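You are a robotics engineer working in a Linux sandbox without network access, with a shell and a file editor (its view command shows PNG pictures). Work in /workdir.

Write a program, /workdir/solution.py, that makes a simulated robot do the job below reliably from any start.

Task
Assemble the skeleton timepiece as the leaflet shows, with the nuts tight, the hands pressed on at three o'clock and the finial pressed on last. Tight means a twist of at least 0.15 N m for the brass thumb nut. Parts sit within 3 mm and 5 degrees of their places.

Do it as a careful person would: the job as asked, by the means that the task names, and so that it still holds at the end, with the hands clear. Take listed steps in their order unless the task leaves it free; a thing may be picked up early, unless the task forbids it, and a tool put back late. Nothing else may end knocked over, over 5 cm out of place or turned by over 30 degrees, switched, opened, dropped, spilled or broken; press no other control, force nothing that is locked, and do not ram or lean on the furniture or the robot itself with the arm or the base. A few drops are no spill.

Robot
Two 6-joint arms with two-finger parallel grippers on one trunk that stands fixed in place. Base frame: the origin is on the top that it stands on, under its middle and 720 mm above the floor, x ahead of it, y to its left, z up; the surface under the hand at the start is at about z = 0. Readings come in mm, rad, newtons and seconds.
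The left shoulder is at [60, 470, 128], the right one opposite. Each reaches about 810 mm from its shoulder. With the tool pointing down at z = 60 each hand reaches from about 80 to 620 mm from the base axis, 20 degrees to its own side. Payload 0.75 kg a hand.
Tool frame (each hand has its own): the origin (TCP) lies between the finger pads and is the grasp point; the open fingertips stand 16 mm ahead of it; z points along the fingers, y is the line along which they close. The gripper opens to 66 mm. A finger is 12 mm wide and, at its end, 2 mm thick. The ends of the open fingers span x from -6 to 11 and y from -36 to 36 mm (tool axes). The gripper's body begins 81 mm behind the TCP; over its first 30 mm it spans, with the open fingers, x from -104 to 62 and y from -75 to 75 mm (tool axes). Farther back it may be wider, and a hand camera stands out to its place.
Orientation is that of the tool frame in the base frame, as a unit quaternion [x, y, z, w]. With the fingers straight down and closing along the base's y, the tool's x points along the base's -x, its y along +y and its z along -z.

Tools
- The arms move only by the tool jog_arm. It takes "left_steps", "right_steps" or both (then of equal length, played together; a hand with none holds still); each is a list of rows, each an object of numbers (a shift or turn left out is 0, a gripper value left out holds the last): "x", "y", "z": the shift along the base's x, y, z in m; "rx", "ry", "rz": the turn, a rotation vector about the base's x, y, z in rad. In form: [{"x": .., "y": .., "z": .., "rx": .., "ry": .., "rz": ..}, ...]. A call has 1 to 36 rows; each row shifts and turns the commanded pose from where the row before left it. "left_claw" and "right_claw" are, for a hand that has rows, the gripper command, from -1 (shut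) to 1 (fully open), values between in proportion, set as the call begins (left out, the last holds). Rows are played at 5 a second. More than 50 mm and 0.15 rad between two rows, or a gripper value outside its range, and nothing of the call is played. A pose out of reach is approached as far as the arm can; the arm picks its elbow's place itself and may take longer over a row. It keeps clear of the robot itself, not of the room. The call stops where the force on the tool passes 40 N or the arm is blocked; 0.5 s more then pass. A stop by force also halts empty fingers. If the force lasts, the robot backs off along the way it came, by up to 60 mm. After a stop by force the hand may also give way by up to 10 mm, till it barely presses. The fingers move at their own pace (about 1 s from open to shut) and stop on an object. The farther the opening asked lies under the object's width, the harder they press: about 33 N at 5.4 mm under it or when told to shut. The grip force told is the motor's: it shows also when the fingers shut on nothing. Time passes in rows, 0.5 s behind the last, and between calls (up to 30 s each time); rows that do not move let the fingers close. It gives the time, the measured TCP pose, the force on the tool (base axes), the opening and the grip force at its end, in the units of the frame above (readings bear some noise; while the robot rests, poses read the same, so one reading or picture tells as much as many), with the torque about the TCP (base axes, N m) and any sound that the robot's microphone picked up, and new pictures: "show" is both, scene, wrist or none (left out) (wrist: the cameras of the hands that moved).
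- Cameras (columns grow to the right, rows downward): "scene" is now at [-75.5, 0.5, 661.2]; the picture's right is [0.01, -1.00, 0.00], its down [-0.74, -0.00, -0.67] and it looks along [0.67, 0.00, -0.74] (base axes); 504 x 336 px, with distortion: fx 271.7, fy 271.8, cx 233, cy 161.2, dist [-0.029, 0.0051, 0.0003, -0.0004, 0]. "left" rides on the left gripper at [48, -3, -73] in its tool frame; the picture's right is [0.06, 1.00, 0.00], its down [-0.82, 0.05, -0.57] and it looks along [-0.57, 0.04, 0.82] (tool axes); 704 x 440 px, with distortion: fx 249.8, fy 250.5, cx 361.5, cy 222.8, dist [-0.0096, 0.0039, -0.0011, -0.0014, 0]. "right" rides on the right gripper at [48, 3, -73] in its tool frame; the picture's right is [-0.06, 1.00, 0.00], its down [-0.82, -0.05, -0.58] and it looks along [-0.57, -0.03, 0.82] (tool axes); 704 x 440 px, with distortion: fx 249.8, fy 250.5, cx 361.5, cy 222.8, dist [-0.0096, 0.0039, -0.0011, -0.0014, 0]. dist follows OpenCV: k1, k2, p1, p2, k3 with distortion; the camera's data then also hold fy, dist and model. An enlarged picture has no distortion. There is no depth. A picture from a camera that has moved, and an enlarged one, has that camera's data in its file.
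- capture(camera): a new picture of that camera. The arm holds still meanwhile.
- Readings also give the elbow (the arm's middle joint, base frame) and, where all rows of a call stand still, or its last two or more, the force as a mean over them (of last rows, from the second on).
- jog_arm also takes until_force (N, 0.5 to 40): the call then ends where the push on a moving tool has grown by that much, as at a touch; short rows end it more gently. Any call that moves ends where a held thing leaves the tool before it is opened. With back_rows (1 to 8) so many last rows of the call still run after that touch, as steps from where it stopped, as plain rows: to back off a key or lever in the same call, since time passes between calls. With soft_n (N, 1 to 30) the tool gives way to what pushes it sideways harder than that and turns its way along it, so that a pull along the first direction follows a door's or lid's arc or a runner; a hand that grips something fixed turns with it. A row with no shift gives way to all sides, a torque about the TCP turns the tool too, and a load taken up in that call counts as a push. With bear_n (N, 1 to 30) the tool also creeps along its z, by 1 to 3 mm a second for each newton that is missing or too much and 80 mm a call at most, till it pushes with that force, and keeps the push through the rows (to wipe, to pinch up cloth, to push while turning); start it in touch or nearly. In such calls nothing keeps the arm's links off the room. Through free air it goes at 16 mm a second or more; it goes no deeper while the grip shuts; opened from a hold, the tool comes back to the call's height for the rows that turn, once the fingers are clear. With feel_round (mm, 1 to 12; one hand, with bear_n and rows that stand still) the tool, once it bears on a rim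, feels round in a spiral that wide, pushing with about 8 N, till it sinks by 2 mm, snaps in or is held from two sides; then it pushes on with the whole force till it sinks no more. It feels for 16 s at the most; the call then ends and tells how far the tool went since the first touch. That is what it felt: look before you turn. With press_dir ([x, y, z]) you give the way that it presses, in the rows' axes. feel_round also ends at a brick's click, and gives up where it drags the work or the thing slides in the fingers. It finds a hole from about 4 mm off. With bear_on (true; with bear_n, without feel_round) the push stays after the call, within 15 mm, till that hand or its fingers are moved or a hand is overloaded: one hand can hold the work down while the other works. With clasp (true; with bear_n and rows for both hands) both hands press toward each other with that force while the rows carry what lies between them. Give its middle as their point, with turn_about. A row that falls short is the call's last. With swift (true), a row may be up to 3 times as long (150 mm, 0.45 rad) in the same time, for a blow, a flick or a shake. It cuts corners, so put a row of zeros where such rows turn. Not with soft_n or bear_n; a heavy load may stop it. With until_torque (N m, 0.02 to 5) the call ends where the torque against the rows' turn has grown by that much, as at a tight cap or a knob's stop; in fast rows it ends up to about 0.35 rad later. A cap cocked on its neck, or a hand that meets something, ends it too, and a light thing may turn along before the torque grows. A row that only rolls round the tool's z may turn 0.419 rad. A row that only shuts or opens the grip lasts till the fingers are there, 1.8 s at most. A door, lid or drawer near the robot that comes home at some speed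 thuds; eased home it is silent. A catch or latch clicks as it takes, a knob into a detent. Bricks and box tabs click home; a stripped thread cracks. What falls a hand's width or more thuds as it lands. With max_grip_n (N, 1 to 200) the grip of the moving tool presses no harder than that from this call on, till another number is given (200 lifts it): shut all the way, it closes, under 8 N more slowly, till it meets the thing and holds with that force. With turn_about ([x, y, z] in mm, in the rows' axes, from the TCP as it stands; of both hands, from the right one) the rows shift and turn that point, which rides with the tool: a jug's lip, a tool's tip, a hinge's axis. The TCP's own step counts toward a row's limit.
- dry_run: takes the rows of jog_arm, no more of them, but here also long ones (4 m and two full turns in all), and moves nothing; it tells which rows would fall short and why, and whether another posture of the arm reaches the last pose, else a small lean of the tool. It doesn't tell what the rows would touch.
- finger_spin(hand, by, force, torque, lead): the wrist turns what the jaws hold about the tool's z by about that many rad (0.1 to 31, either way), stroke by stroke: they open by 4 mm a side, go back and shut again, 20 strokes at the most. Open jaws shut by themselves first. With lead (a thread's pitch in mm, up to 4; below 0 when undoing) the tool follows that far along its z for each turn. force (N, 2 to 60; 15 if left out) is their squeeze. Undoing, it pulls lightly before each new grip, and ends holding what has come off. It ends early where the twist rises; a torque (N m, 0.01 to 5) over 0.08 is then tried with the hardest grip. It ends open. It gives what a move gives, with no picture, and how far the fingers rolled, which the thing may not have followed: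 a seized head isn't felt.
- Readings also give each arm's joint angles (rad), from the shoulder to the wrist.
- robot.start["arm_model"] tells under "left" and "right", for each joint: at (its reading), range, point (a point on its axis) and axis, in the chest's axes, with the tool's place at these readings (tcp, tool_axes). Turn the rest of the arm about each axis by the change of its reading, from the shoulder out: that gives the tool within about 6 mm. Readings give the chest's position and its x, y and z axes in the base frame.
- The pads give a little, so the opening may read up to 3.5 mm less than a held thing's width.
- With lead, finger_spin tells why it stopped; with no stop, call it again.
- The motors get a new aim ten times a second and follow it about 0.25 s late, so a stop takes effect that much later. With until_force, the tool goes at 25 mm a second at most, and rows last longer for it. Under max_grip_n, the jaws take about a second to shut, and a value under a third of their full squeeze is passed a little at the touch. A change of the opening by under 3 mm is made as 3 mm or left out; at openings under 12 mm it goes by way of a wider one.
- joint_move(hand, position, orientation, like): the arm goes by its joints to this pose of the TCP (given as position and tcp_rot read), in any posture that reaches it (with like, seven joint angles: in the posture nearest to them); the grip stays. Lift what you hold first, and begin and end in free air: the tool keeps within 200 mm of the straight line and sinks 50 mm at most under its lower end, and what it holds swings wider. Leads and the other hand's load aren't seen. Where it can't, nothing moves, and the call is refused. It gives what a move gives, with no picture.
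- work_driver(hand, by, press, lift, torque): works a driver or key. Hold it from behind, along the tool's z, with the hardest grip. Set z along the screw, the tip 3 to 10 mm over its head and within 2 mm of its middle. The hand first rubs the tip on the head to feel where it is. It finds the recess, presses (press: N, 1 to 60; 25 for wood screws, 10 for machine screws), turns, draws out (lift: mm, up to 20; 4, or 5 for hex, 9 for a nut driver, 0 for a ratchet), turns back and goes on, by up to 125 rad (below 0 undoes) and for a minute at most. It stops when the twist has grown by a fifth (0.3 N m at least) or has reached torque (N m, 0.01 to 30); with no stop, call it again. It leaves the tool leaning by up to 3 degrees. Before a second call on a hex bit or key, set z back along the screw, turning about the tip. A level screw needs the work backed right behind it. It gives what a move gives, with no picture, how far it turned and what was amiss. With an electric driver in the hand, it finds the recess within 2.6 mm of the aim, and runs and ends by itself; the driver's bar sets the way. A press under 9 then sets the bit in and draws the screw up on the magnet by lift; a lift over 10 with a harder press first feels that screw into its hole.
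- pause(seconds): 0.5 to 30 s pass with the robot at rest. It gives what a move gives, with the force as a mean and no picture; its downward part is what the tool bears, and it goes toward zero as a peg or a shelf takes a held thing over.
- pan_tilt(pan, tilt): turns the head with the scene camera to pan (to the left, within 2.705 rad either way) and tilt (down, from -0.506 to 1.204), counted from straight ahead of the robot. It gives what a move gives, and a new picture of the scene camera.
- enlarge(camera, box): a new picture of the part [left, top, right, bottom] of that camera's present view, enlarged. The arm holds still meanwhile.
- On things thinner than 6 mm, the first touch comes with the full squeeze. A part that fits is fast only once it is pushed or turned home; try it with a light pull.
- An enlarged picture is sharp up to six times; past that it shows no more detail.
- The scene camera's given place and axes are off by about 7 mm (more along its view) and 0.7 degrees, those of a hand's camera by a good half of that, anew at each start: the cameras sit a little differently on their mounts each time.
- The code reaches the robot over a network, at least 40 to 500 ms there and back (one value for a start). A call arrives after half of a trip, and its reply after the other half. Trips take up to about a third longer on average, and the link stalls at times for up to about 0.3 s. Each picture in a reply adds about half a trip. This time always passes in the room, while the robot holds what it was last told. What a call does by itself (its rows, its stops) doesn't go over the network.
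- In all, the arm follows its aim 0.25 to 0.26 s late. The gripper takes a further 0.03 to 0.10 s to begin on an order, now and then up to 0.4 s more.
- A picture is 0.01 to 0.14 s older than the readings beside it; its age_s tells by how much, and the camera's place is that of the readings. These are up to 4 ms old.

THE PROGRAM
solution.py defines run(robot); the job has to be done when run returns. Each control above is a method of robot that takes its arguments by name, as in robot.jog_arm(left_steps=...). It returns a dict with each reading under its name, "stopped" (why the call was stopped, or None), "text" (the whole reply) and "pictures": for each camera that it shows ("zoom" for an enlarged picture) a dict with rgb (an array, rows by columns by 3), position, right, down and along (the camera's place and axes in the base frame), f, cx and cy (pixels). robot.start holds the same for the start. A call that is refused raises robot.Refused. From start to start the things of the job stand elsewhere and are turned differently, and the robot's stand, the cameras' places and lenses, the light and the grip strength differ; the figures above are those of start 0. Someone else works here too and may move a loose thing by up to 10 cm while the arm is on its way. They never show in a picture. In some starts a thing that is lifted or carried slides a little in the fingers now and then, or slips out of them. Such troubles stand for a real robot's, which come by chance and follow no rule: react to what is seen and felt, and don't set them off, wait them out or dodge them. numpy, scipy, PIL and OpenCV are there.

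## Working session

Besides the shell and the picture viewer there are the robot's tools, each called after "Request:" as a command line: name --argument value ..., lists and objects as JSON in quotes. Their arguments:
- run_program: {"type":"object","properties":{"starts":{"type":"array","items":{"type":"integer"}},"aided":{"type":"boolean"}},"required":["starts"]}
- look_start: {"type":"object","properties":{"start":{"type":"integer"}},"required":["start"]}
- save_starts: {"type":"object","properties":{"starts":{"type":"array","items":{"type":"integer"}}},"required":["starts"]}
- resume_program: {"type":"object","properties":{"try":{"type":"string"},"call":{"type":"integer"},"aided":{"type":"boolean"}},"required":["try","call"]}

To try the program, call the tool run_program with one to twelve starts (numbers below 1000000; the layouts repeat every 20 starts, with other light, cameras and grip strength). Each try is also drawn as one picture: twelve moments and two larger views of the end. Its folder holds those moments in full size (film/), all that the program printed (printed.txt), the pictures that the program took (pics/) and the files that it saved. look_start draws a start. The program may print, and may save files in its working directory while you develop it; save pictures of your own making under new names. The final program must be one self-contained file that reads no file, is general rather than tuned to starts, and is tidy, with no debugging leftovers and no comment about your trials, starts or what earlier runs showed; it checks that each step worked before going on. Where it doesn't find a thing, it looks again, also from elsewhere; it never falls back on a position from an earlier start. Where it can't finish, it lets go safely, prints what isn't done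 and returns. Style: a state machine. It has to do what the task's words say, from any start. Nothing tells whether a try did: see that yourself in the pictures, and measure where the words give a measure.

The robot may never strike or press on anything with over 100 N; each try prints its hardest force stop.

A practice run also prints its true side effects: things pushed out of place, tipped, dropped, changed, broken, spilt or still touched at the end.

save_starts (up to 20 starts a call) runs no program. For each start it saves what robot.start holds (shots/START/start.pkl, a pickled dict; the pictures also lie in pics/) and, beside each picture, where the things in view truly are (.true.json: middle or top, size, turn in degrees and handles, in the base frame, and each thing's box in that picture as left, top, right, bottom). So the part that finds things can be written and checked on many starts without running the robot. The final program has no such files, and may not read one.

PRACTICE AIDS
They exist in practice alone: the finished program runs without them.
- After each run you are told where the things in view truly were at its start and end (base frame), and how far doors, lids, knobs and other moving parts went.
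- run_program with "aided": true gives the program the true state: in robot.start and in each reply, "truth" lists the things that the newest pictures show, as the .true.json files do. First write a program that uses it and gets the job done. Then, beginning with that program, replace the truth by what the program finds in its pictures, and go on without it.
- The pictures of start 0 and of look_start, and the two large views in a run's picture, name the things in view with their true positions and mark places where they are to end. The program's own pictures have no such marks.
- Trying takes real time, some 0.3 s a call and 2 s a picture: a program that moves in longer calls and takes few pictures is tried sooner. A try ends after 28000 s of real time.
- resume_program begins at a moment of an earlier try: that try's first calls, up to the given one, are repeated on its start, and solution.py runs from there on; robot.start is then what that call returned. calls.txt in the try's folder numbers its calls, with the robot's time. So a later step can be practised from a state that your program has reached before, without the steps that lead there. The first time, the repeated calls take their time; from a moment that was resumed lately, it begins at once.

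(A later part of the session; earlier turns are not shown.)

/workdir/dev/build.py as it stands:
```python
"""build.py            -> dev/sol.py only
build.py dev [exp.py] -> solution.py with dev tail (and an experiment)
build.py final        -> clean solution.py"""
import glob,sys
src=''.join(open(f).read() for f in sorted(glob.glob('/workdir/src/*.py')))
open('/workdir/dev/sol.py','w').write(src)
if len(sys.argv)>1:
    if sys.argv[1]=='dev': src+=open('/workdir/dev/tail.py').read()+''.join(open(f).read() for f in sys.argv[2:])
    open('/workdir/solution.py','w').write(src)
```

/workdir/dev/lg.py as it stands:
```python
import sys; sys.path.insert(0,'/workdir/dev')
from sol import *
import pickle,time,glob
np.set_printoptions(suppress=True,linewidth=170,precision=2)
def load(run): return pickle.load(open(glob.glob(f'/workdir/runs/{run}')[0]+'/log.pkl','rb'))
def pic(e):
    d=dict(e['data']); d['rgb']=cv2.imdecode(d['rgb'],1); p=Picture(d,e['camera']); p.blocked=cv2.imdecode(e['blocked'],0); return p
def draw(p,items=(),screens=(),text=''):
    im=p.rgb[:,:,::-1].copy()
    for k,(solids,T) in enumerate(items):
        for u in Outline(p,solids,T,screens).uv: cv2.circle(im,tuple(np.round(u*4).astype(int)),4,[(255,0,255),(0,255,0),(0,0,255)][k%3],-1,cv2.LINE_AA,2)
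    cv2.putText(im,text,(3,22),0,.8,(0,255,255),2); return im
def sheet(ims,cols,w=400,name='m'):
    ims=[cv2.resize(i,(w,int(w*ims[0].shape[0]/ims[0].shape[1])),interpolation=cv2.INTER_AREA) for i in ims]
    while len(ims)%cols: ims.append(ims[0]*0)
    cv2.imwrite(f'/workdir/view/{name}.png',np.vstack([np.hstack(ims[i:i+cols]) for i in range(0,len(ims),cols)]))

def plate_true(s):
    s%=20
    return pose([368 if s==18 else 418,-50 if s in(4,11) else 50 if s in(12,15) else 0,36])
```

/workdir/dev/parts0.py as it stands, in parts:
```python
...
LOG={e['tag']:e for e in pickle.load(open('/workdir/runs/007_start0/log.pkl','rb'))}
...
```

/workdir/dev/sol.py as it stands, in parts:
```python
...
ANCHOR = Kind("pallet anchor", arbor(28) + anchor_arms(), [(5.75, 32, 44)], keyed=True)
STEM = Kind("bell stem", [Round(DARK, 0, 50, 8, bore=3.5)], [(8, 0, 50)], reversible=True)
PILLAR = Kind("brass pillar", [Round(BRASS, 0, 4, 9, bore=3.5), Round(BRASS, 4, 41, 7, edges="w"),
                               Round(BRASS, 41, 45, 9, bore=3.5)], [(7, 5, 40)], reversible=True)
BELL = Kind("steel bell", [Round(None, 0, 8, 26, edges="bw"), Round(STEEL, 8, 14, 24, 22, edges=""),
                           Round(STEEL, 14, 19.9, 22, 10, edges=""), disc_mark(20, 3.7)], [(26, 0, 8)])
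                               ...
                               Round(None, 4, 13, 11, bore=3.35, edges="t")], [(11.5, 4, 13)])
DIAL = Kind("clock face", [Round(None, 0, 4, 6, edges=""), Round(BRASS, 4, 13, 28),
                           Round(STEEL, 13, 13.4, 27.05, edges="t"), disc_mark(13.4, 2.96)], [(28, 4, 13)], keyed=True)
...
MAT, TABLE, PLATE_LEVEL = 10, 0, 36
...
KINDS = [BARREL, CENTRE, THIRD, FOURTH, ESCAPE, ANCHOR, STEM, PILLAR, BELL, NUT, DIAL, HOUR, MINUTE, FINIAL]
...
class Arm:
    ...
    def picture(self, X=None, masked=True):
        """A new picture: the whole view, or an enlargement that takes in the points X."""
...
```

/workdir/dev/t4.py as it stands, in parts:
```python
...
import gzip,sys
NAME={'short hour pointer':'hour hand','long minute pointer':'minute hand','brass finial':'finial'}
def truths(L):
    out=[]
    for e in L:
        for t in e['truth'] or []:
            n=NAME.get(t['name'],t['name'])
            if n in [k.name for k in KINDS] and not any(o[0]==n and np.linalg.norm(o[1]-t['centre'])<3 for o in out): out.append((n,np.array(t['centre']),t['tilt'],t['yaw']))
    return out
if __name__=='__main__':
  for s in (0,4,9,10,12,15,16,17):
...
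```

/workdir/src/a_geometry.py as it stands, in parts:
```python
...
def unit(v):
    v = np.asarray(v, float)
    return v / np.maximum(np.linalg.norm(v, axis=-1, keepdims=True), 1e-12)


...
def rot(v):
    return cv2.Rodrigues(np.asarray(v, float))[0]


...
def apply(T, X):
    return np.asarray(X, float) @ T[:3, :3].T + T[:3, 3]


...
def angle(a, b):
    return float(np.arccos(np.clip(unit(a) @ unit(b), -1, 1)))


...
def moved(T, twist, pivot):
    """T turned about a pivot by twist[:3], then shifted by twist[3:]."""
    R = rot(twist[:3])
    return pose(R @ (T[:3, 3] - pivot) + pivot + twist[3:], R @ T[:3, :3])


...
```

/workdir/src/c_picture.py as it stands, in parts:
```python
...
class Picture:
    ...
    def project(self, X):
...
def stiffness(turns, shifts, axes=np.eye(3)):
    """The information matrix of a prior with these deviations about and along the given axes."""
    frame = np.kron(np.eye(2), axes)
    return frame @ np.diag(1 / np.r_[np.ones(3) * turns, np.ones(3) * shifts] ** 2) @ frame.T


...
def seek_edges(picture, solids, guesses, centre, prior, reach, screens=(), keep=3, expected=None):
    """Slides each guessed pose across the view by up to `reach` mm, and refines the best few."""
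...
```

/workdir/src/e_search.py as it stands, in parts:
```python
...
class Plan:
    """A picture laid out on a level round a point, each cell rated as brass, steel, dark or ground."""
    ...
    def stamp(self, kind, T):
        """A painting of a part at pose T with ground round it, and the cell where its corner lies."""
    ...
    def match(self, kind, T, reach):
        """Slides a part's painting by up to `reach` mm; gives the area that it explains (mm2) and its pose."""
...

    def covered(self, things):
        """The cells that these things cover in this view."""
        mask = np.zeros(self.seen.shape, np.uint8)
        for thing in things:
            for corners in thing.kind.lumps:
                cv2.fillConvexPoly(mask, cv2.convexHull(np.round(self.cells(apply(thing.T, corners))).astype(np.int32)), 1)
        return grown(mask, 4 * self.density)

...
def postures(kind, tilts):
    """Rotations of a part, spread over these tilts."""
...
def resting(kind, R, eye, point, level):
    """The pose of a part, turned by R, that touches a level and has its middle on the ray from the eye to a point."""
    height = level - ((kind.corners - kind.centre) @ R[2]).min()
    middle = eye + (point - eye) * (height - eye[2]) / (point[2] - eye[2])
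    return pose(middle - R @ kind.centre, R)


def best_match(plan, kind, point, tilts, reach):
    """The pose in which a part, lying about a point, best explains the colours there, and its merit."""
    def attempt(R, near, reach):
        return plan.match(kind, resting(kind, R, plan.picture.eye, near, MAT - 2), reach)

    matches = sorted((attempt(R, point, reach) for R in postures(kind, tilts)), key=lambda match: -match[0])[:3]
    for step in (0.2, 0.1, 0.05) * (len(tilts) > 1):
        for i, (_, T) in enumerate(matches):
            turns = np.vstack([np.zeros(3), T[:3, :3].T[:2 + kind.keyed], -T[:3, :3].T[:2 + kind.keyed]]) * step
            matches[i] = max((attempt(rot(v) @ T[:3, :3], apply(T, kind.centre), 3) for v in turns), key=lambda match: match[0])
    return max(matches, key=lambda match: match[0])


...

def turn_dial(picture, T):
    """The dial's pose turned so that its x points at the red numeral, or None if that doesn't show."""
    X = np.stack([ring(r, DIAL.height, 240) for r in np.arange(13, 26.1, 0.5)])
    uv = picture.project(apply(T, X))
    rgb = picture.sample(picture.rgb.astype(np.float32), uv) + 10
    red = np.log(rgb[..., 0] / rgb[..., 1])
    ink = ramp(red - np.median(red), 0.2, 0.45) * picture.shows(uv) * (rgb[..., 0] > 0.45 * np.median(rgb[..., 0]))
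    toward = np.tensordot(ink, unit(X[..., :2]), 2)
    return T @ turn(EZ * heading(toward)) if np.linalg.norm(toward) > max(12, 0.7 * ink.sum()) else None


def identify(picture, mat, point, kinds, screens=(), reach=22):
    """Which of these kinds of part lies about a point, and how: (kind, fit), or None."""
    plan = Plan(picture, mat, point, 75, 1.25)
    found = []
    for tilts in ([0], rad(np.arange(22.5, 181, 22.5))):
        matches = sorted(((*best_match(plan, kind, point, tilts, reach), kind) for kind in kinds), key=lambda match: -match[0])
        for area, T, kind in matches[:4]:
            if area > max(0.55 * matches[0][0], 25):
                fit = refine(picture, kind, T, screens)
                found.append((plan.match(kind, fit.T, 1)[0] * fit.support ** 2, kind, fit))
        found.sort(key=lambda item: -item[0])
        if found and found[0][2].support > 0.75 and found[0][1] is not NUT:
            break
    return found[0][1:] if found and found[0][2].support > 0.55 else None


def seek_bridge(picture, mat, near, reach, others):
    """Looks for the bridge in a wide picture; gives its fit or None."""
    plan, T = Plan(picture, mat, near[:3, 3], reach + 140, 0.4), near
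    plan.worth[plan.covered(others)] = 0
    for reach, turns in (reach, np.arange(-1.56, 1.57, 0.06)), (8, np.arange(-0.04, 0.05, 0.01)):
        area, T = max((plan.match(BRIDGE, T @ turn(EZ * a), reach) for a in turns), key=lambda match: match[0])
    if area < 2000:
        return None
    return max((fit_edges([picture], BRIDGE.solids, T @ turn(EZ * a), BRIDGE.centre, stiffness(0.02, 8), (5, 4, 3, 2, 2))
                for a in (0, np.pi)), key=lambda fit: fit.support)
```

View /workdir/view/m.png

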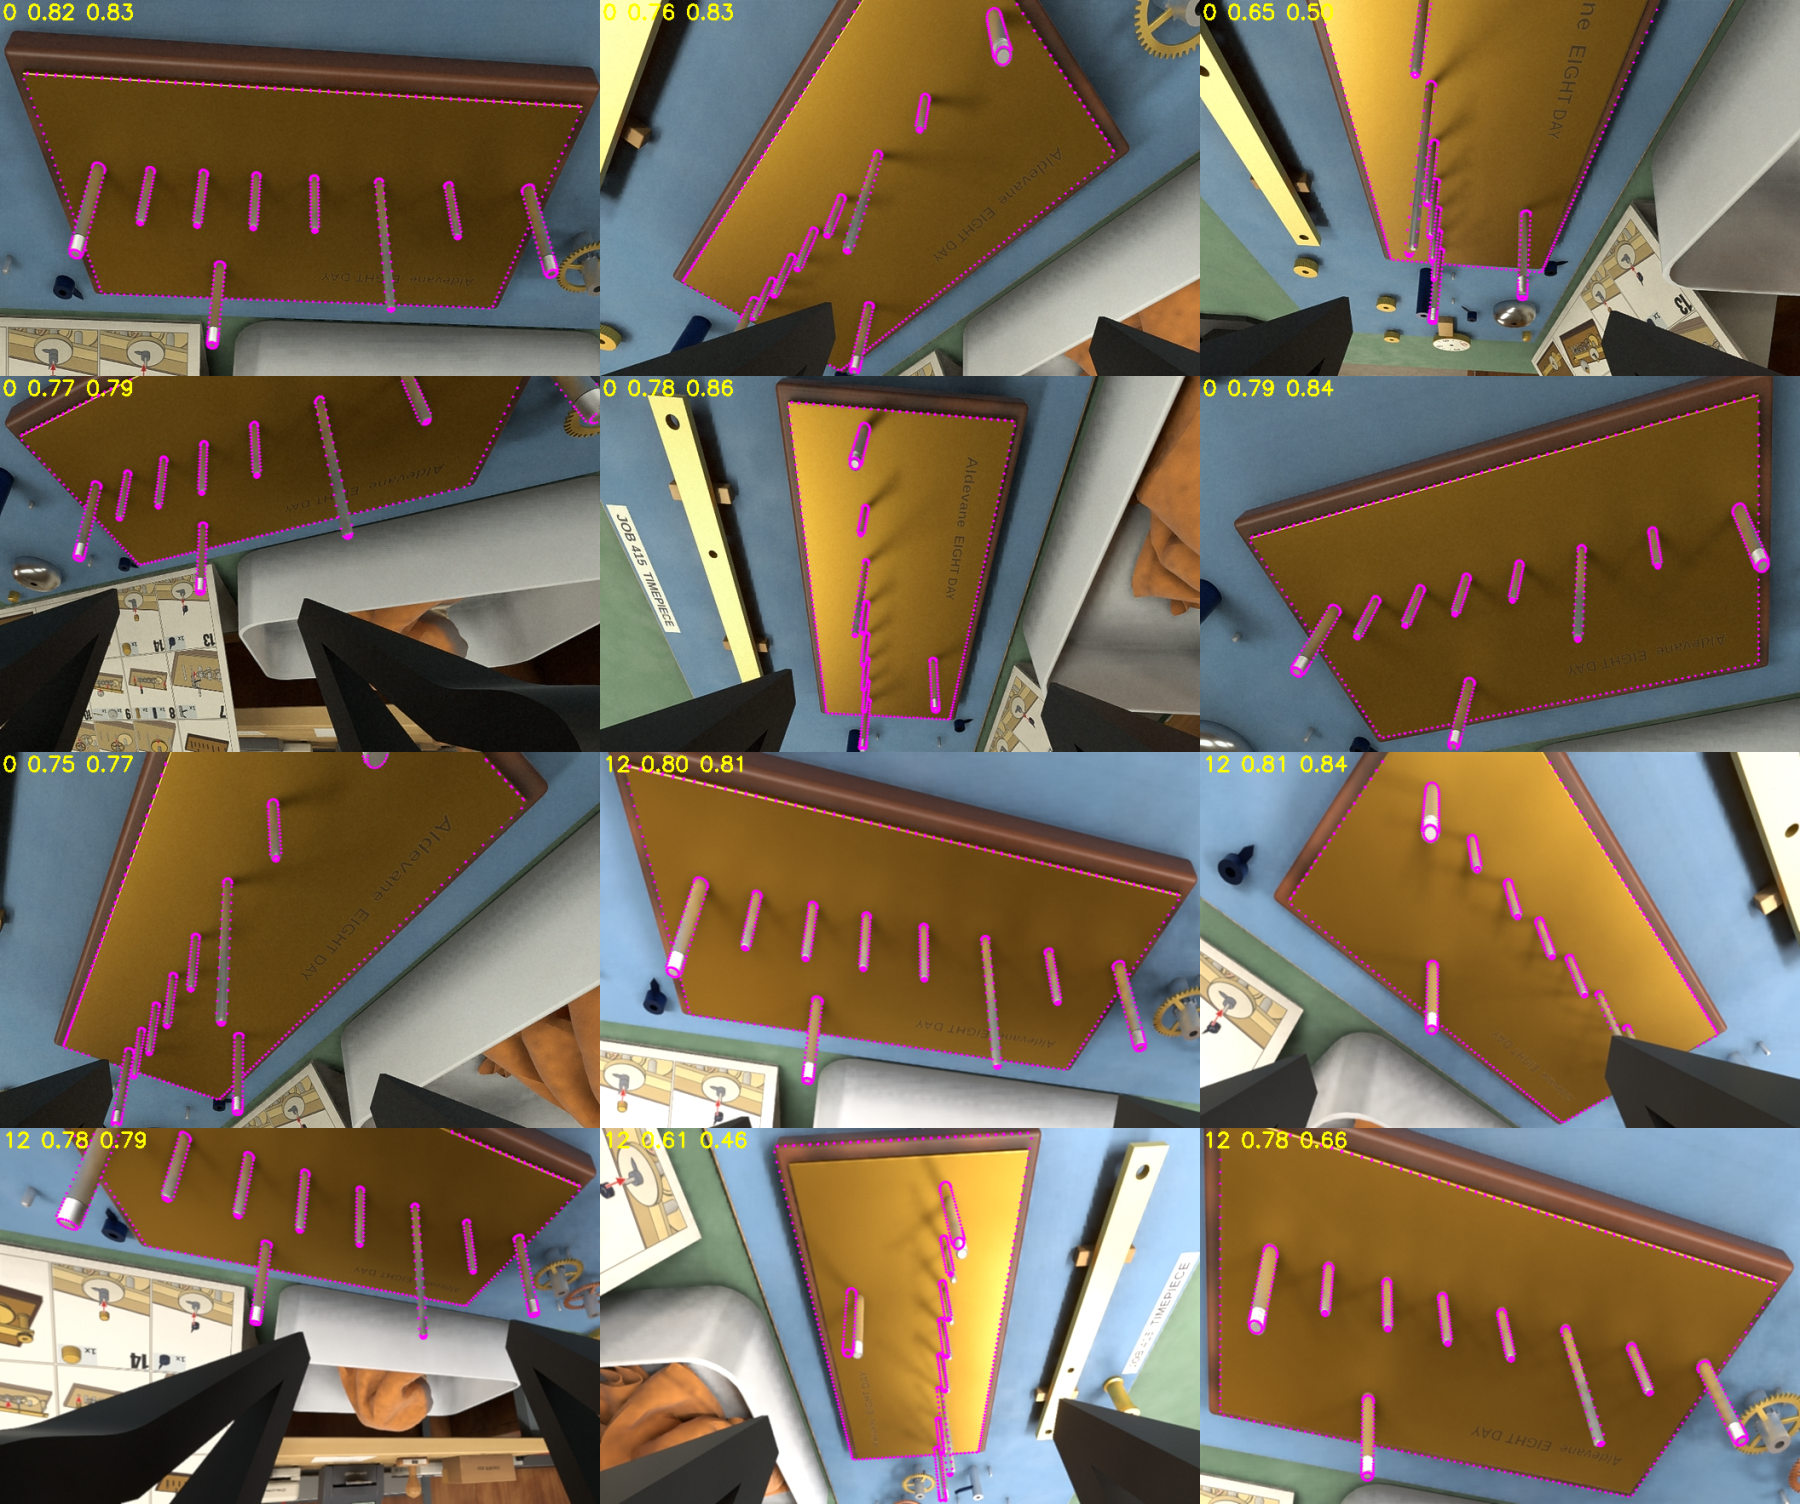

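```bash
cd /workdir/dev; cat > ds.py <<'E'
"""data set of close-ups: (start, entry, point, truth or None)"""
from lg import *
from t4 import truths
import os
def dataset(runs=('012',)):
    out=[]
    for r in runs:
        for d in sorted(glob.glob('/workdir/runs/%s_start*'%r),key=lambda d:int(d.split('start')[1])):
            s=int(d.split('start')[1]); L=pickle.load(open(d+'/log.pkl','rb')); T=truths(L)
            for e in L:
                if e['tag']=='examine':
                    pt=e['X'].mean(0); t=min(T,key=lambda t:np.linalg.norm((t[1]-pt)[:2]))
                    out.append((s,e,pt,t if np.linalg.norm((t[1]-pt)[:2])<26 else None))
    return out
if __name__=='__main__':
    D=dataset(); print(len(D)); ims=[]
    for i,(s,e,pt,t) in enumerate(D):
        if t is None or t[2]>5 or (t[0] in('finial','minute hand','clock face','steel bell','bell stem') and s in(4,15,16)):
            p=pic(e); u=p.project(pt); im=cv2.getRectSubPix(p.rgb[:,:,::-1].copy(),(380,380),tuple(u))
            cv2.putText(im,'%d s%d %s'%(i,s,'-' if t is None else t[0][-6:]+' %d'%t[2]),(3,28),0,1,(0,0,255),2); ims.append(im)
    print(len(ims)); sheet(ims,10,190)
E
python ds.py
```

```text
165
65
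```

View /workdir/view/m.png

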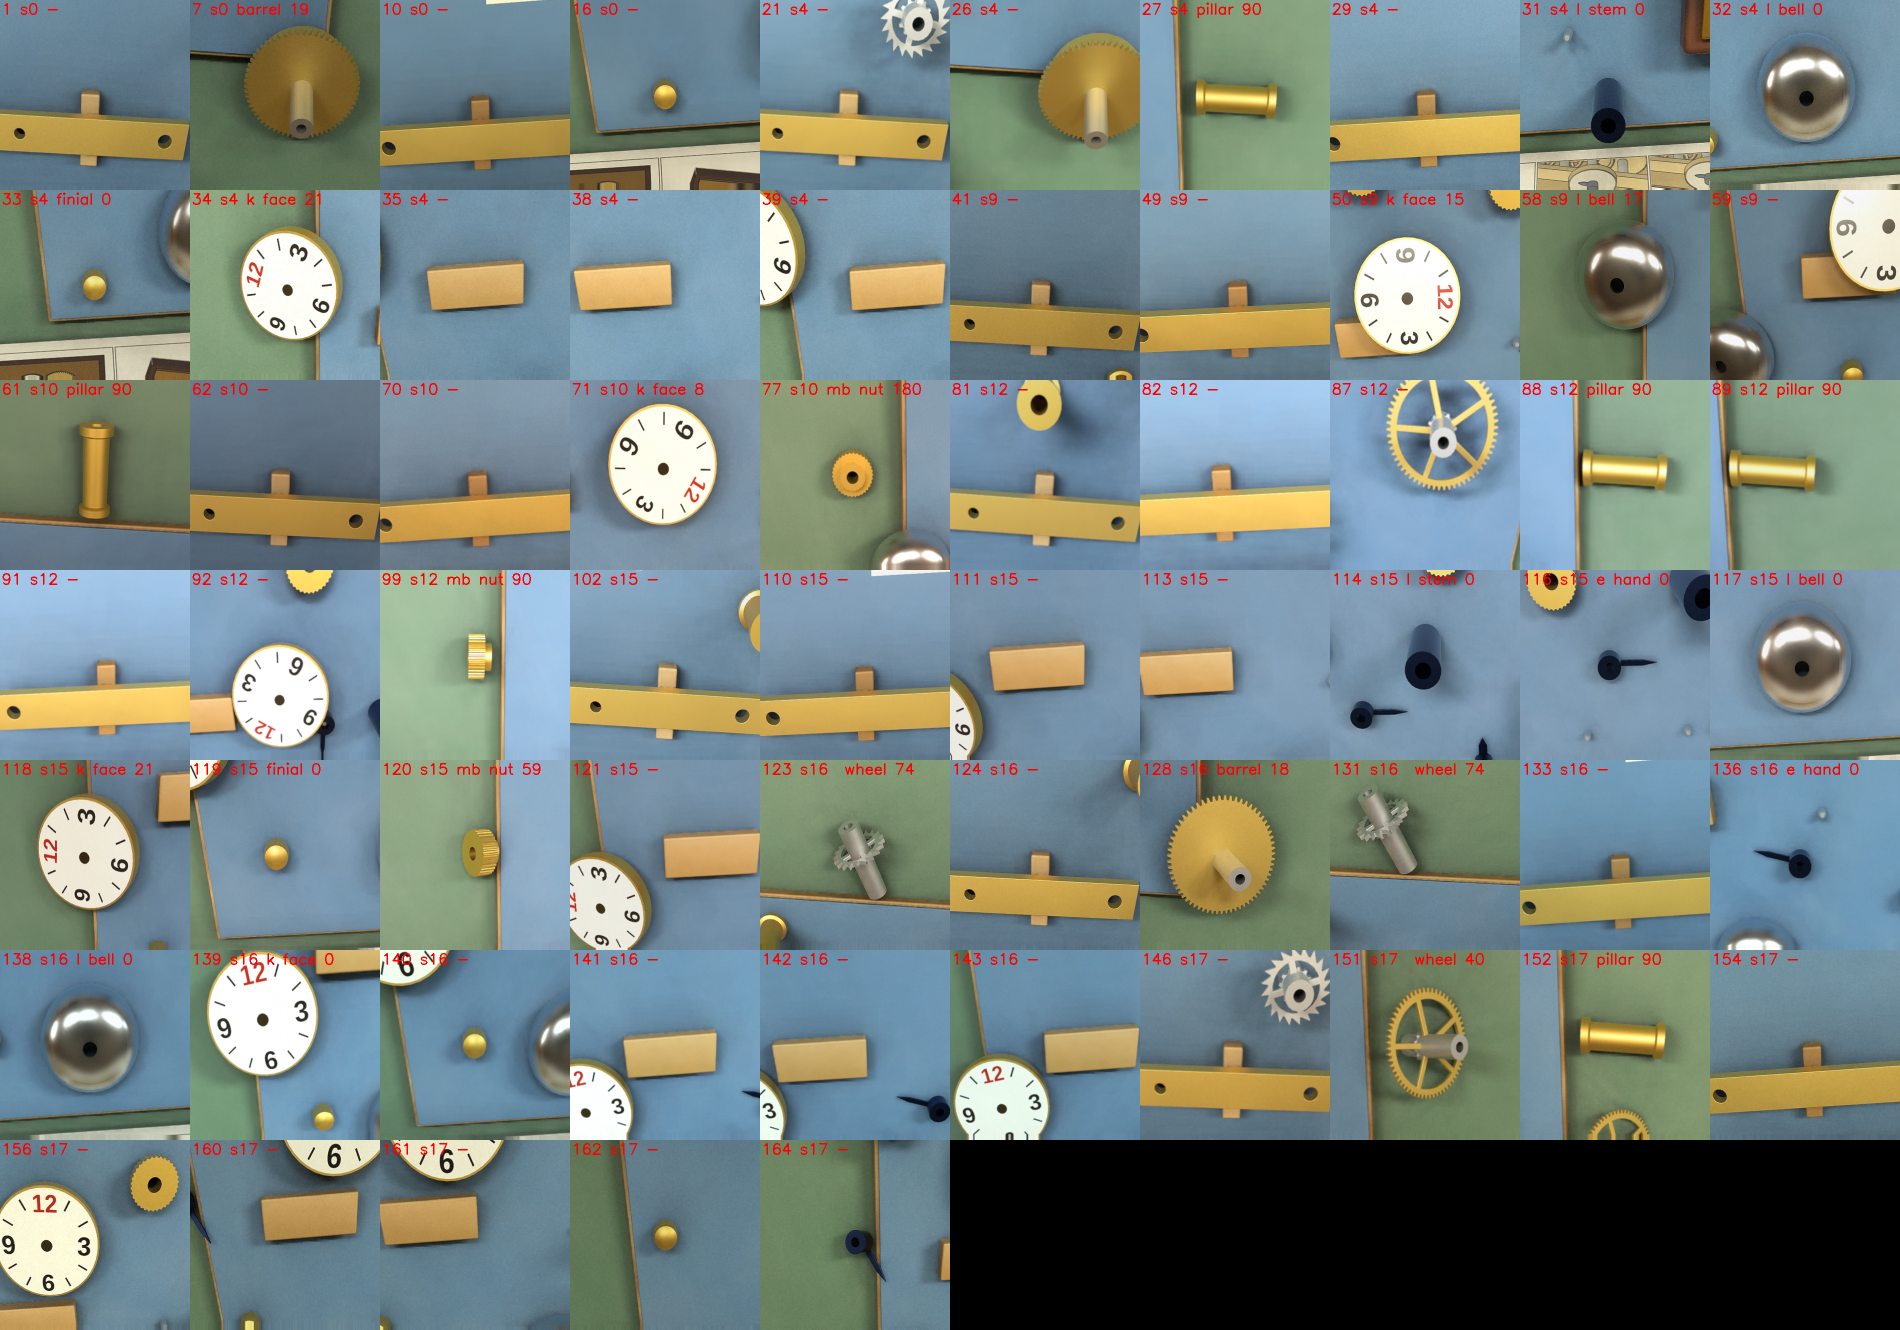

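```bash
cd /workdir/dev
cat parts0.py | head -40; python - <<'E'
import pickle
L=pickle.load(open('/workdir/runs/007_start0/log.pkl','rb')); print([e['tag'] if isinstance(e,dict) else e[0] for e in L])
E
```

```text
import sys; sys.path.insert(0,'/workdir/dev')
from sol import *
import pickle, kin
from scipy.optimize import least_squares
np.set_printoptions(suppress=True,linewidth=170,precision=2)
st=pickle.load(open('/workdir/shots/0/start.pkl','rb'))
CAL={'left':[0.41,0.27,-0.32,-1.59,0.81,1.03,5.76,-3.51,-1.85,-0.04,0.19,0.01],'right':[-1.08,0.1,-0.28,2.47,0.81,-2.03,-1.68,5.46,-0.72,-0.38,0.36,-0.04]}
MOUNT={'left':pose([47.6,-3.9,-73.2],rot(rad([-28.15,-26.48,83.72]))),'right':pose([48.1,2.8,-72.9],rot(rad([-26.95,-28.55,90.28])))}
def mkpic(e):
    s=e['side']; p=e['pic']; k=kin.Kin(st,s); x=np.array(CAL[s])
    C=pose(p['position'],square_up(np.c_[p['right'],p['down'],p['along']])); T=C@inv(MOUNT[s])
    q=k.ik(T[:3,3],T[:3,:3],np.array(e['read'][s+'_joint angles'])[kin.J6])
    T=pose(*k.fk(q+rad(x[:6]))); return Picture(p,T@pose(x[6:9],None)@pose(MOUNT[s][:3,3],rot(rad(x[9:12]))@MOUNT[s][:3,:3]))
def overlay(pic,solids,T,sc=1,screens=()):
    im=cv2.resize(pic.rgb[:440,:,::-1],None,fx=sc,fy=sc,interpolation=cv2.INTER_CUBIC)
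    for p in Outline(pic,solids,T,screens).uv: cv2.circle(im,tuple(np.round(((p+.5)*sc-.5)*4).astype(int)),4,(255,0,255),-1,cv2.LINE_AA,2)
    return im
LOG={e['tag']:e for e in pickle.load(open('/workdir/runs/007_start0/log.pkl','rb'))}
POS=dict(barrel=(544,378,29),center=(367,378,32),third=(466,286,32),fourth=(447,178,32),escape=(366,255,32),anchor=(331,197,32))
if __name__=='__main__':
    tube=[Round('steel',30,44,6,bore=2.6,edges='twi')]
    out={}; ims=[]
    for n,c in POS.items():
        for v in('top','side'):
            pic=mkpic(LOG[n+'_'+v]); R=np.eye(3)
            if n=='barrel': R=swing(EZ,[0.26,0.2,0.945])
            T=pose(np.array(c)-R@[0,0,22],R)
            G=[moved(T,np.r_[0,0,0,unit(T[:3,3]-pic.eye)*d],T[:3,3]) for d in(-4,0,4)]
            f=seek_edges(pic,tube,G,np.array([0,0,44.]),stiffness(0.15 if n=='barrel' else 0.004,5),7)
            print(n,v,apply(f.T,[0,0,22])-c,f.T[:3,2],round(f.support,2)); out[n,v]=f.T
            if v=='top':
                g=np.arange(-32,32,.16); X=np.stack(np.meshgrid(g,g,indexing='ij'),-1); h=dict(barrel=14,center=18,third=22,fourth=26,escape=30,anchor=30)[n]
                ims.append(pic.sample(pic.rgb,pic.project(apply(f.T,np.dstack([X,X[...,0]*0+h]))))[:,:,::-1])
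    pickle.dump(out,open('/workdir/dev/p0.pkl','wb'))
    cv2.imwrite('/workdir/view/m.png',np.vstack([np.hstack(ims[:3]),np.hstack(ims[3:])]))
['barrel_top', 'barrel_side', 'center_top', 'center_side', 'third_top', 'third_side', 'fourth_top', 'fourth_side', 'escape_top', 'escape_side', 'anchor_top', 'anchor_side', 'pillar_top', 'pillar_side', 'nut_top_full', 'nut_top', 'nut_side', 'dial_top_full', 'dial_top', 'dial_side', 'stem_top_full', 'stem_top', 'stem_side', 'bell_top_full', 'bell_top', 'bell_side', 'hour_top_full', 'hour_top', 'hour_side', 'finial_top_full', 'finial_top', 'finial_side', 'minute_top_full', 'minute_top', 'minute_side']
```

```bash
cd /workdir/dev; python - <<'E'
from parts0 import *
import lg
lg.sheet([LOG[t]['pic']['rgb'][:440,:,::-1] for t in('finial_side','finial_top','bell_side','bell_top','nut_side','stem_side')],3,620)
E
```

```text
(no output)
```

View /workdir/view/m.png

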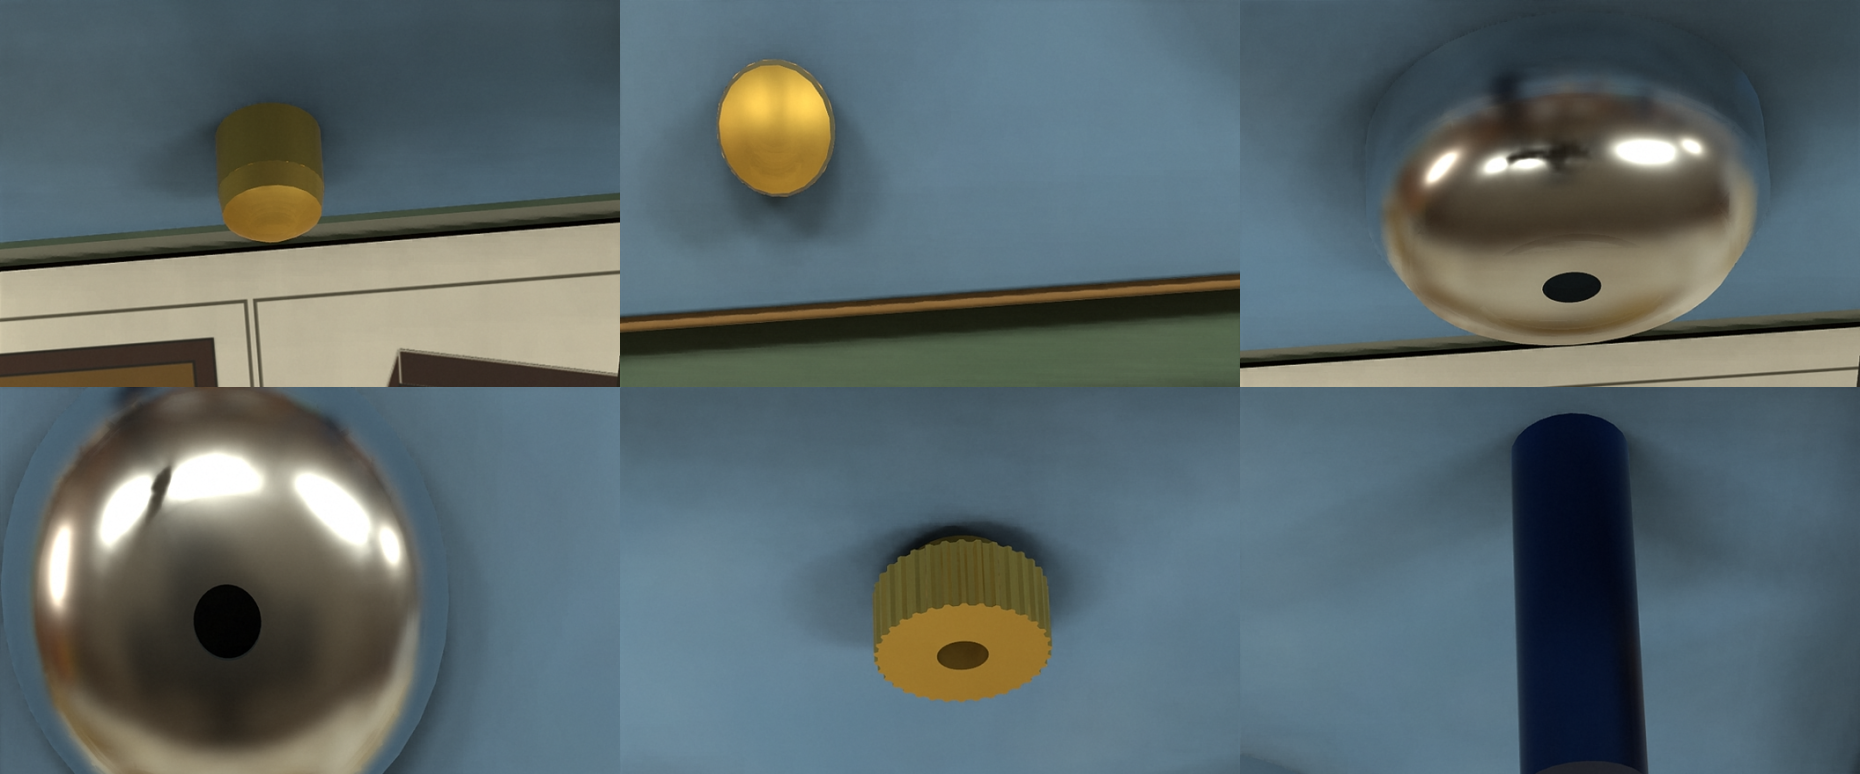

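```bash
cd /workdir; python - <<'E'
s=open('src/e_search.py').read()
s=s.replace('''    def covered(self, things):''','''    def likeness(self, kind, T):
        """The share of the most that a part's painting at pose T could explain."""
        best = (self.stamp(kind, T)[0] @ [0.7, 0.9, 0.7, 0.25]).sum() / self.density ** 2
        return self.match(kind, T, 1)[0] / best

    def level_at(self, point):
        """The height of what lies round a point: the mat, the table, or something between."""
        near = (np.linalg.norm(self.points[..., :2] - point[:2], axis=2) < 32) & (self.ground > 0.7)
        return MAT * (self.blue[near].sum() + 1) / (near.sum() + 1)

    def covered(self, things):''')
a=s.index('def best_match'); b=s.index('def turn_dial')
s=s[:a]+'''def best_matches(plan, kind, point, tilts, reach, count):
    """The poses in which a part, lying about a point, best explains the colours there, each after its merit."""
    level = plan.level_at(point)

    def attempt(R, near, reach):
        return plan.match(kind, resting(kind, R, plan.picture.eye, near, level), reach)

    matches = []
    for area, T in sorted((attempt(R, point, reach) for R in postures(kind, tilts)), key=lambda match: -match[0]):
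        if len(matches) < count and all(angle(T[:3, 2], other[:3, 2]) > 0.6 for _, other in matches):
            matches.append((area, T))
    for step in (0.2, 0.1, 0.05) * (len(tilts) > 1):
        for i, (_, T) in enumerate(matches):
            turns = np.vstack([np.zeros(3), T[:3, :3].T[:2 + kind.keyed], -T[:3, :3].T[:2 + kind.keyed]]) * step
            matches[i] = max((attempt(rot(v) @ T[:3, :3], apply(T, kind.centre), 3) for v in turns), key=lambda match: match[0])
    return matches


def refine(picture, kind, T, screens=(), reach=2.5, tilt=0.08):
    """Fits a part's edges, starting from a pose that may be some mm and degrees off."""
    middle = apply(T, kind.centre)
    away = unit(middle - picture.eye)
    turns = [np.zeros(3)] + [sign * tilt * axis for sign in (1, -1) for axis in T[:3, :3].T[:2 + kind.keyed] if tilt]
    guesses = [moved(T, np.r_[v, depth * away], middle) for v in turns for depth in (-5, 0, 5)]
    return seek_edges(picture, kind.solids, guesses, kind.centre, stiffness(tilt + 0.005, 4), reach, screens)


'''+s[b:]
a=s.index('def identify'); b=s.index('def seek_bridge')
s=s[:a]+'''class Guess:
    """A part that may lie in a picture, with how well its edges and its colours agree."""

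    def __init__(self, plan, kind, T, screens, tilt):
        self.kind, self.fit = kind, refine(plan.picture, kind, T, screens, tilt=tilt)
        self.area, self.likeness = plan.match(kind, self.fit.T, 1)[0], plan.likeness(kind, self.fit.T)


'''+s[b:]
open('src/e_search.py','w').write(s)
s=open('src/a_geometry.py').read()
open('src/a_geometry.py','w').write(s)
E
python dev/build.py; cd dev; sed -i '1a import os; os.environ["OPENBLAS_NUM_THREADS"]="1"' lg.py; cat > t9.py <<'E'
from ds import *
cv2.setNumThreads(1)
D=dataset(); B={k.name:k for k in KINDS}; R={}
t0=time.time()
for i,(s,e,pt,t) in enumerate(D):
    if t is None or t[2]>3: continue
    p=pic(e); pl=Plan(p,e['mat'],pt,75,1.25); k=B[t[0]]
    a,T=best_matches(pl,k,pt,[0],26,1)[0]; g=Guess(pl,k,T,(),0)
    R.setdefault(k.name,[]).append('%d:%.2f/%.2f'%(i,g.fit.support,g.likeness))
for k,v in R.items(): print(k[-10:],' '.join(v[:12]))
print(time.time()-t0)
E
python t9.py
```

```text
ass pillar 0:0.79/0.72 4:0.81/0.64 20:0.78/0.62 43:0.82/0.62 48:0.81/0.59 68:0.84/0.61 80:0.74/0.60 100:0.85/0.58 108:0.87/0.55 122:0.86/0.69 130:0.87/0.59 145:0.85/0.55
urth wheel 2:0.88/0.63 23:0.85/0.59 42:0.88/0.62 63:0.87/0.62 83:0.80/0.55 105:0.83/0.58 127:0.90/0.60 147:0.83/0.59
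cape wheel 3:0.79/0.74 19:0.73/0.74 40:0.71/0.72 60:0.72/0.78 79:0.68/0.74 101:0.77/0.73 144:0.72/0.77
let anchor 5:0.86/0.57 24:0.80/0.49 45:0.63/0.54 64:0.65/0.49 84:0.67/0.51 104:0.54/0.40 125:0.88/0.59 149:0.56/0.48
hird wheel 6:0.89/0.59 25:0.86/0.57 46:0.90/0.59 66:0.90/0.61 85:0.81/0.55 107:0.86/0.57 126:0.89/0.61 148:0.83/0.57
nter wheel 8:0.86/0.55 22:0.83/0.59 44:0.87/0.61 67:0.91/0.55 103:0.88/0.59 129:0.89/0.53
 thumb nut 9:0.99/0.75 11:0.99/0.76 18:1.02/0.70 28:1.02/0.75 36:0.99/0.76 37:0.99/0.77 51:0.98/0.78 52:1.01/0.76 53:0.99/0.76 69:0.91/0.74 72:0.93/0.75 90:1.01/0.71
bell stem 12:0.85/0.49 31:0.79/0.46 54:0.82/0.39 74:0.84/0.41 76:0.85/0.40 94:0.76/0.55 114:0.90/0.41 157:0.82/0.39
steel bell 13:1.02/0.94 32:1.06/0.92 78:0.91/0.88 95:0.92/0.94 117:1.01/0.93 138:0.97/0.95 159:0.98/0.93
inute hand 14:0.64/0.68 55:0.57/0.67 116:0.63/0.66 136:0.68/0.62
hour hand 15:0.74/0.72 30:0.76/0.72 56:0.59/0.65 73:0.62/0.69 97:0.53/0.72 115:0.63/0.74 137:0.66/0.62 158:0.64/0.65
clock face 17:0.92/0.88 139:0.91/0.90
finial 33:0.68/0.57 57:0.62/0.64 75:0.55/0.64 96:0.62/0.40 98:0.62/0.39 119:0.64/0.56
ing barrel 47:0.90/0.86 65:1.04/0.85 86:0.51/0.86 106:1.03/0.87 150:0.61/0.80
14.25066065788269
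```

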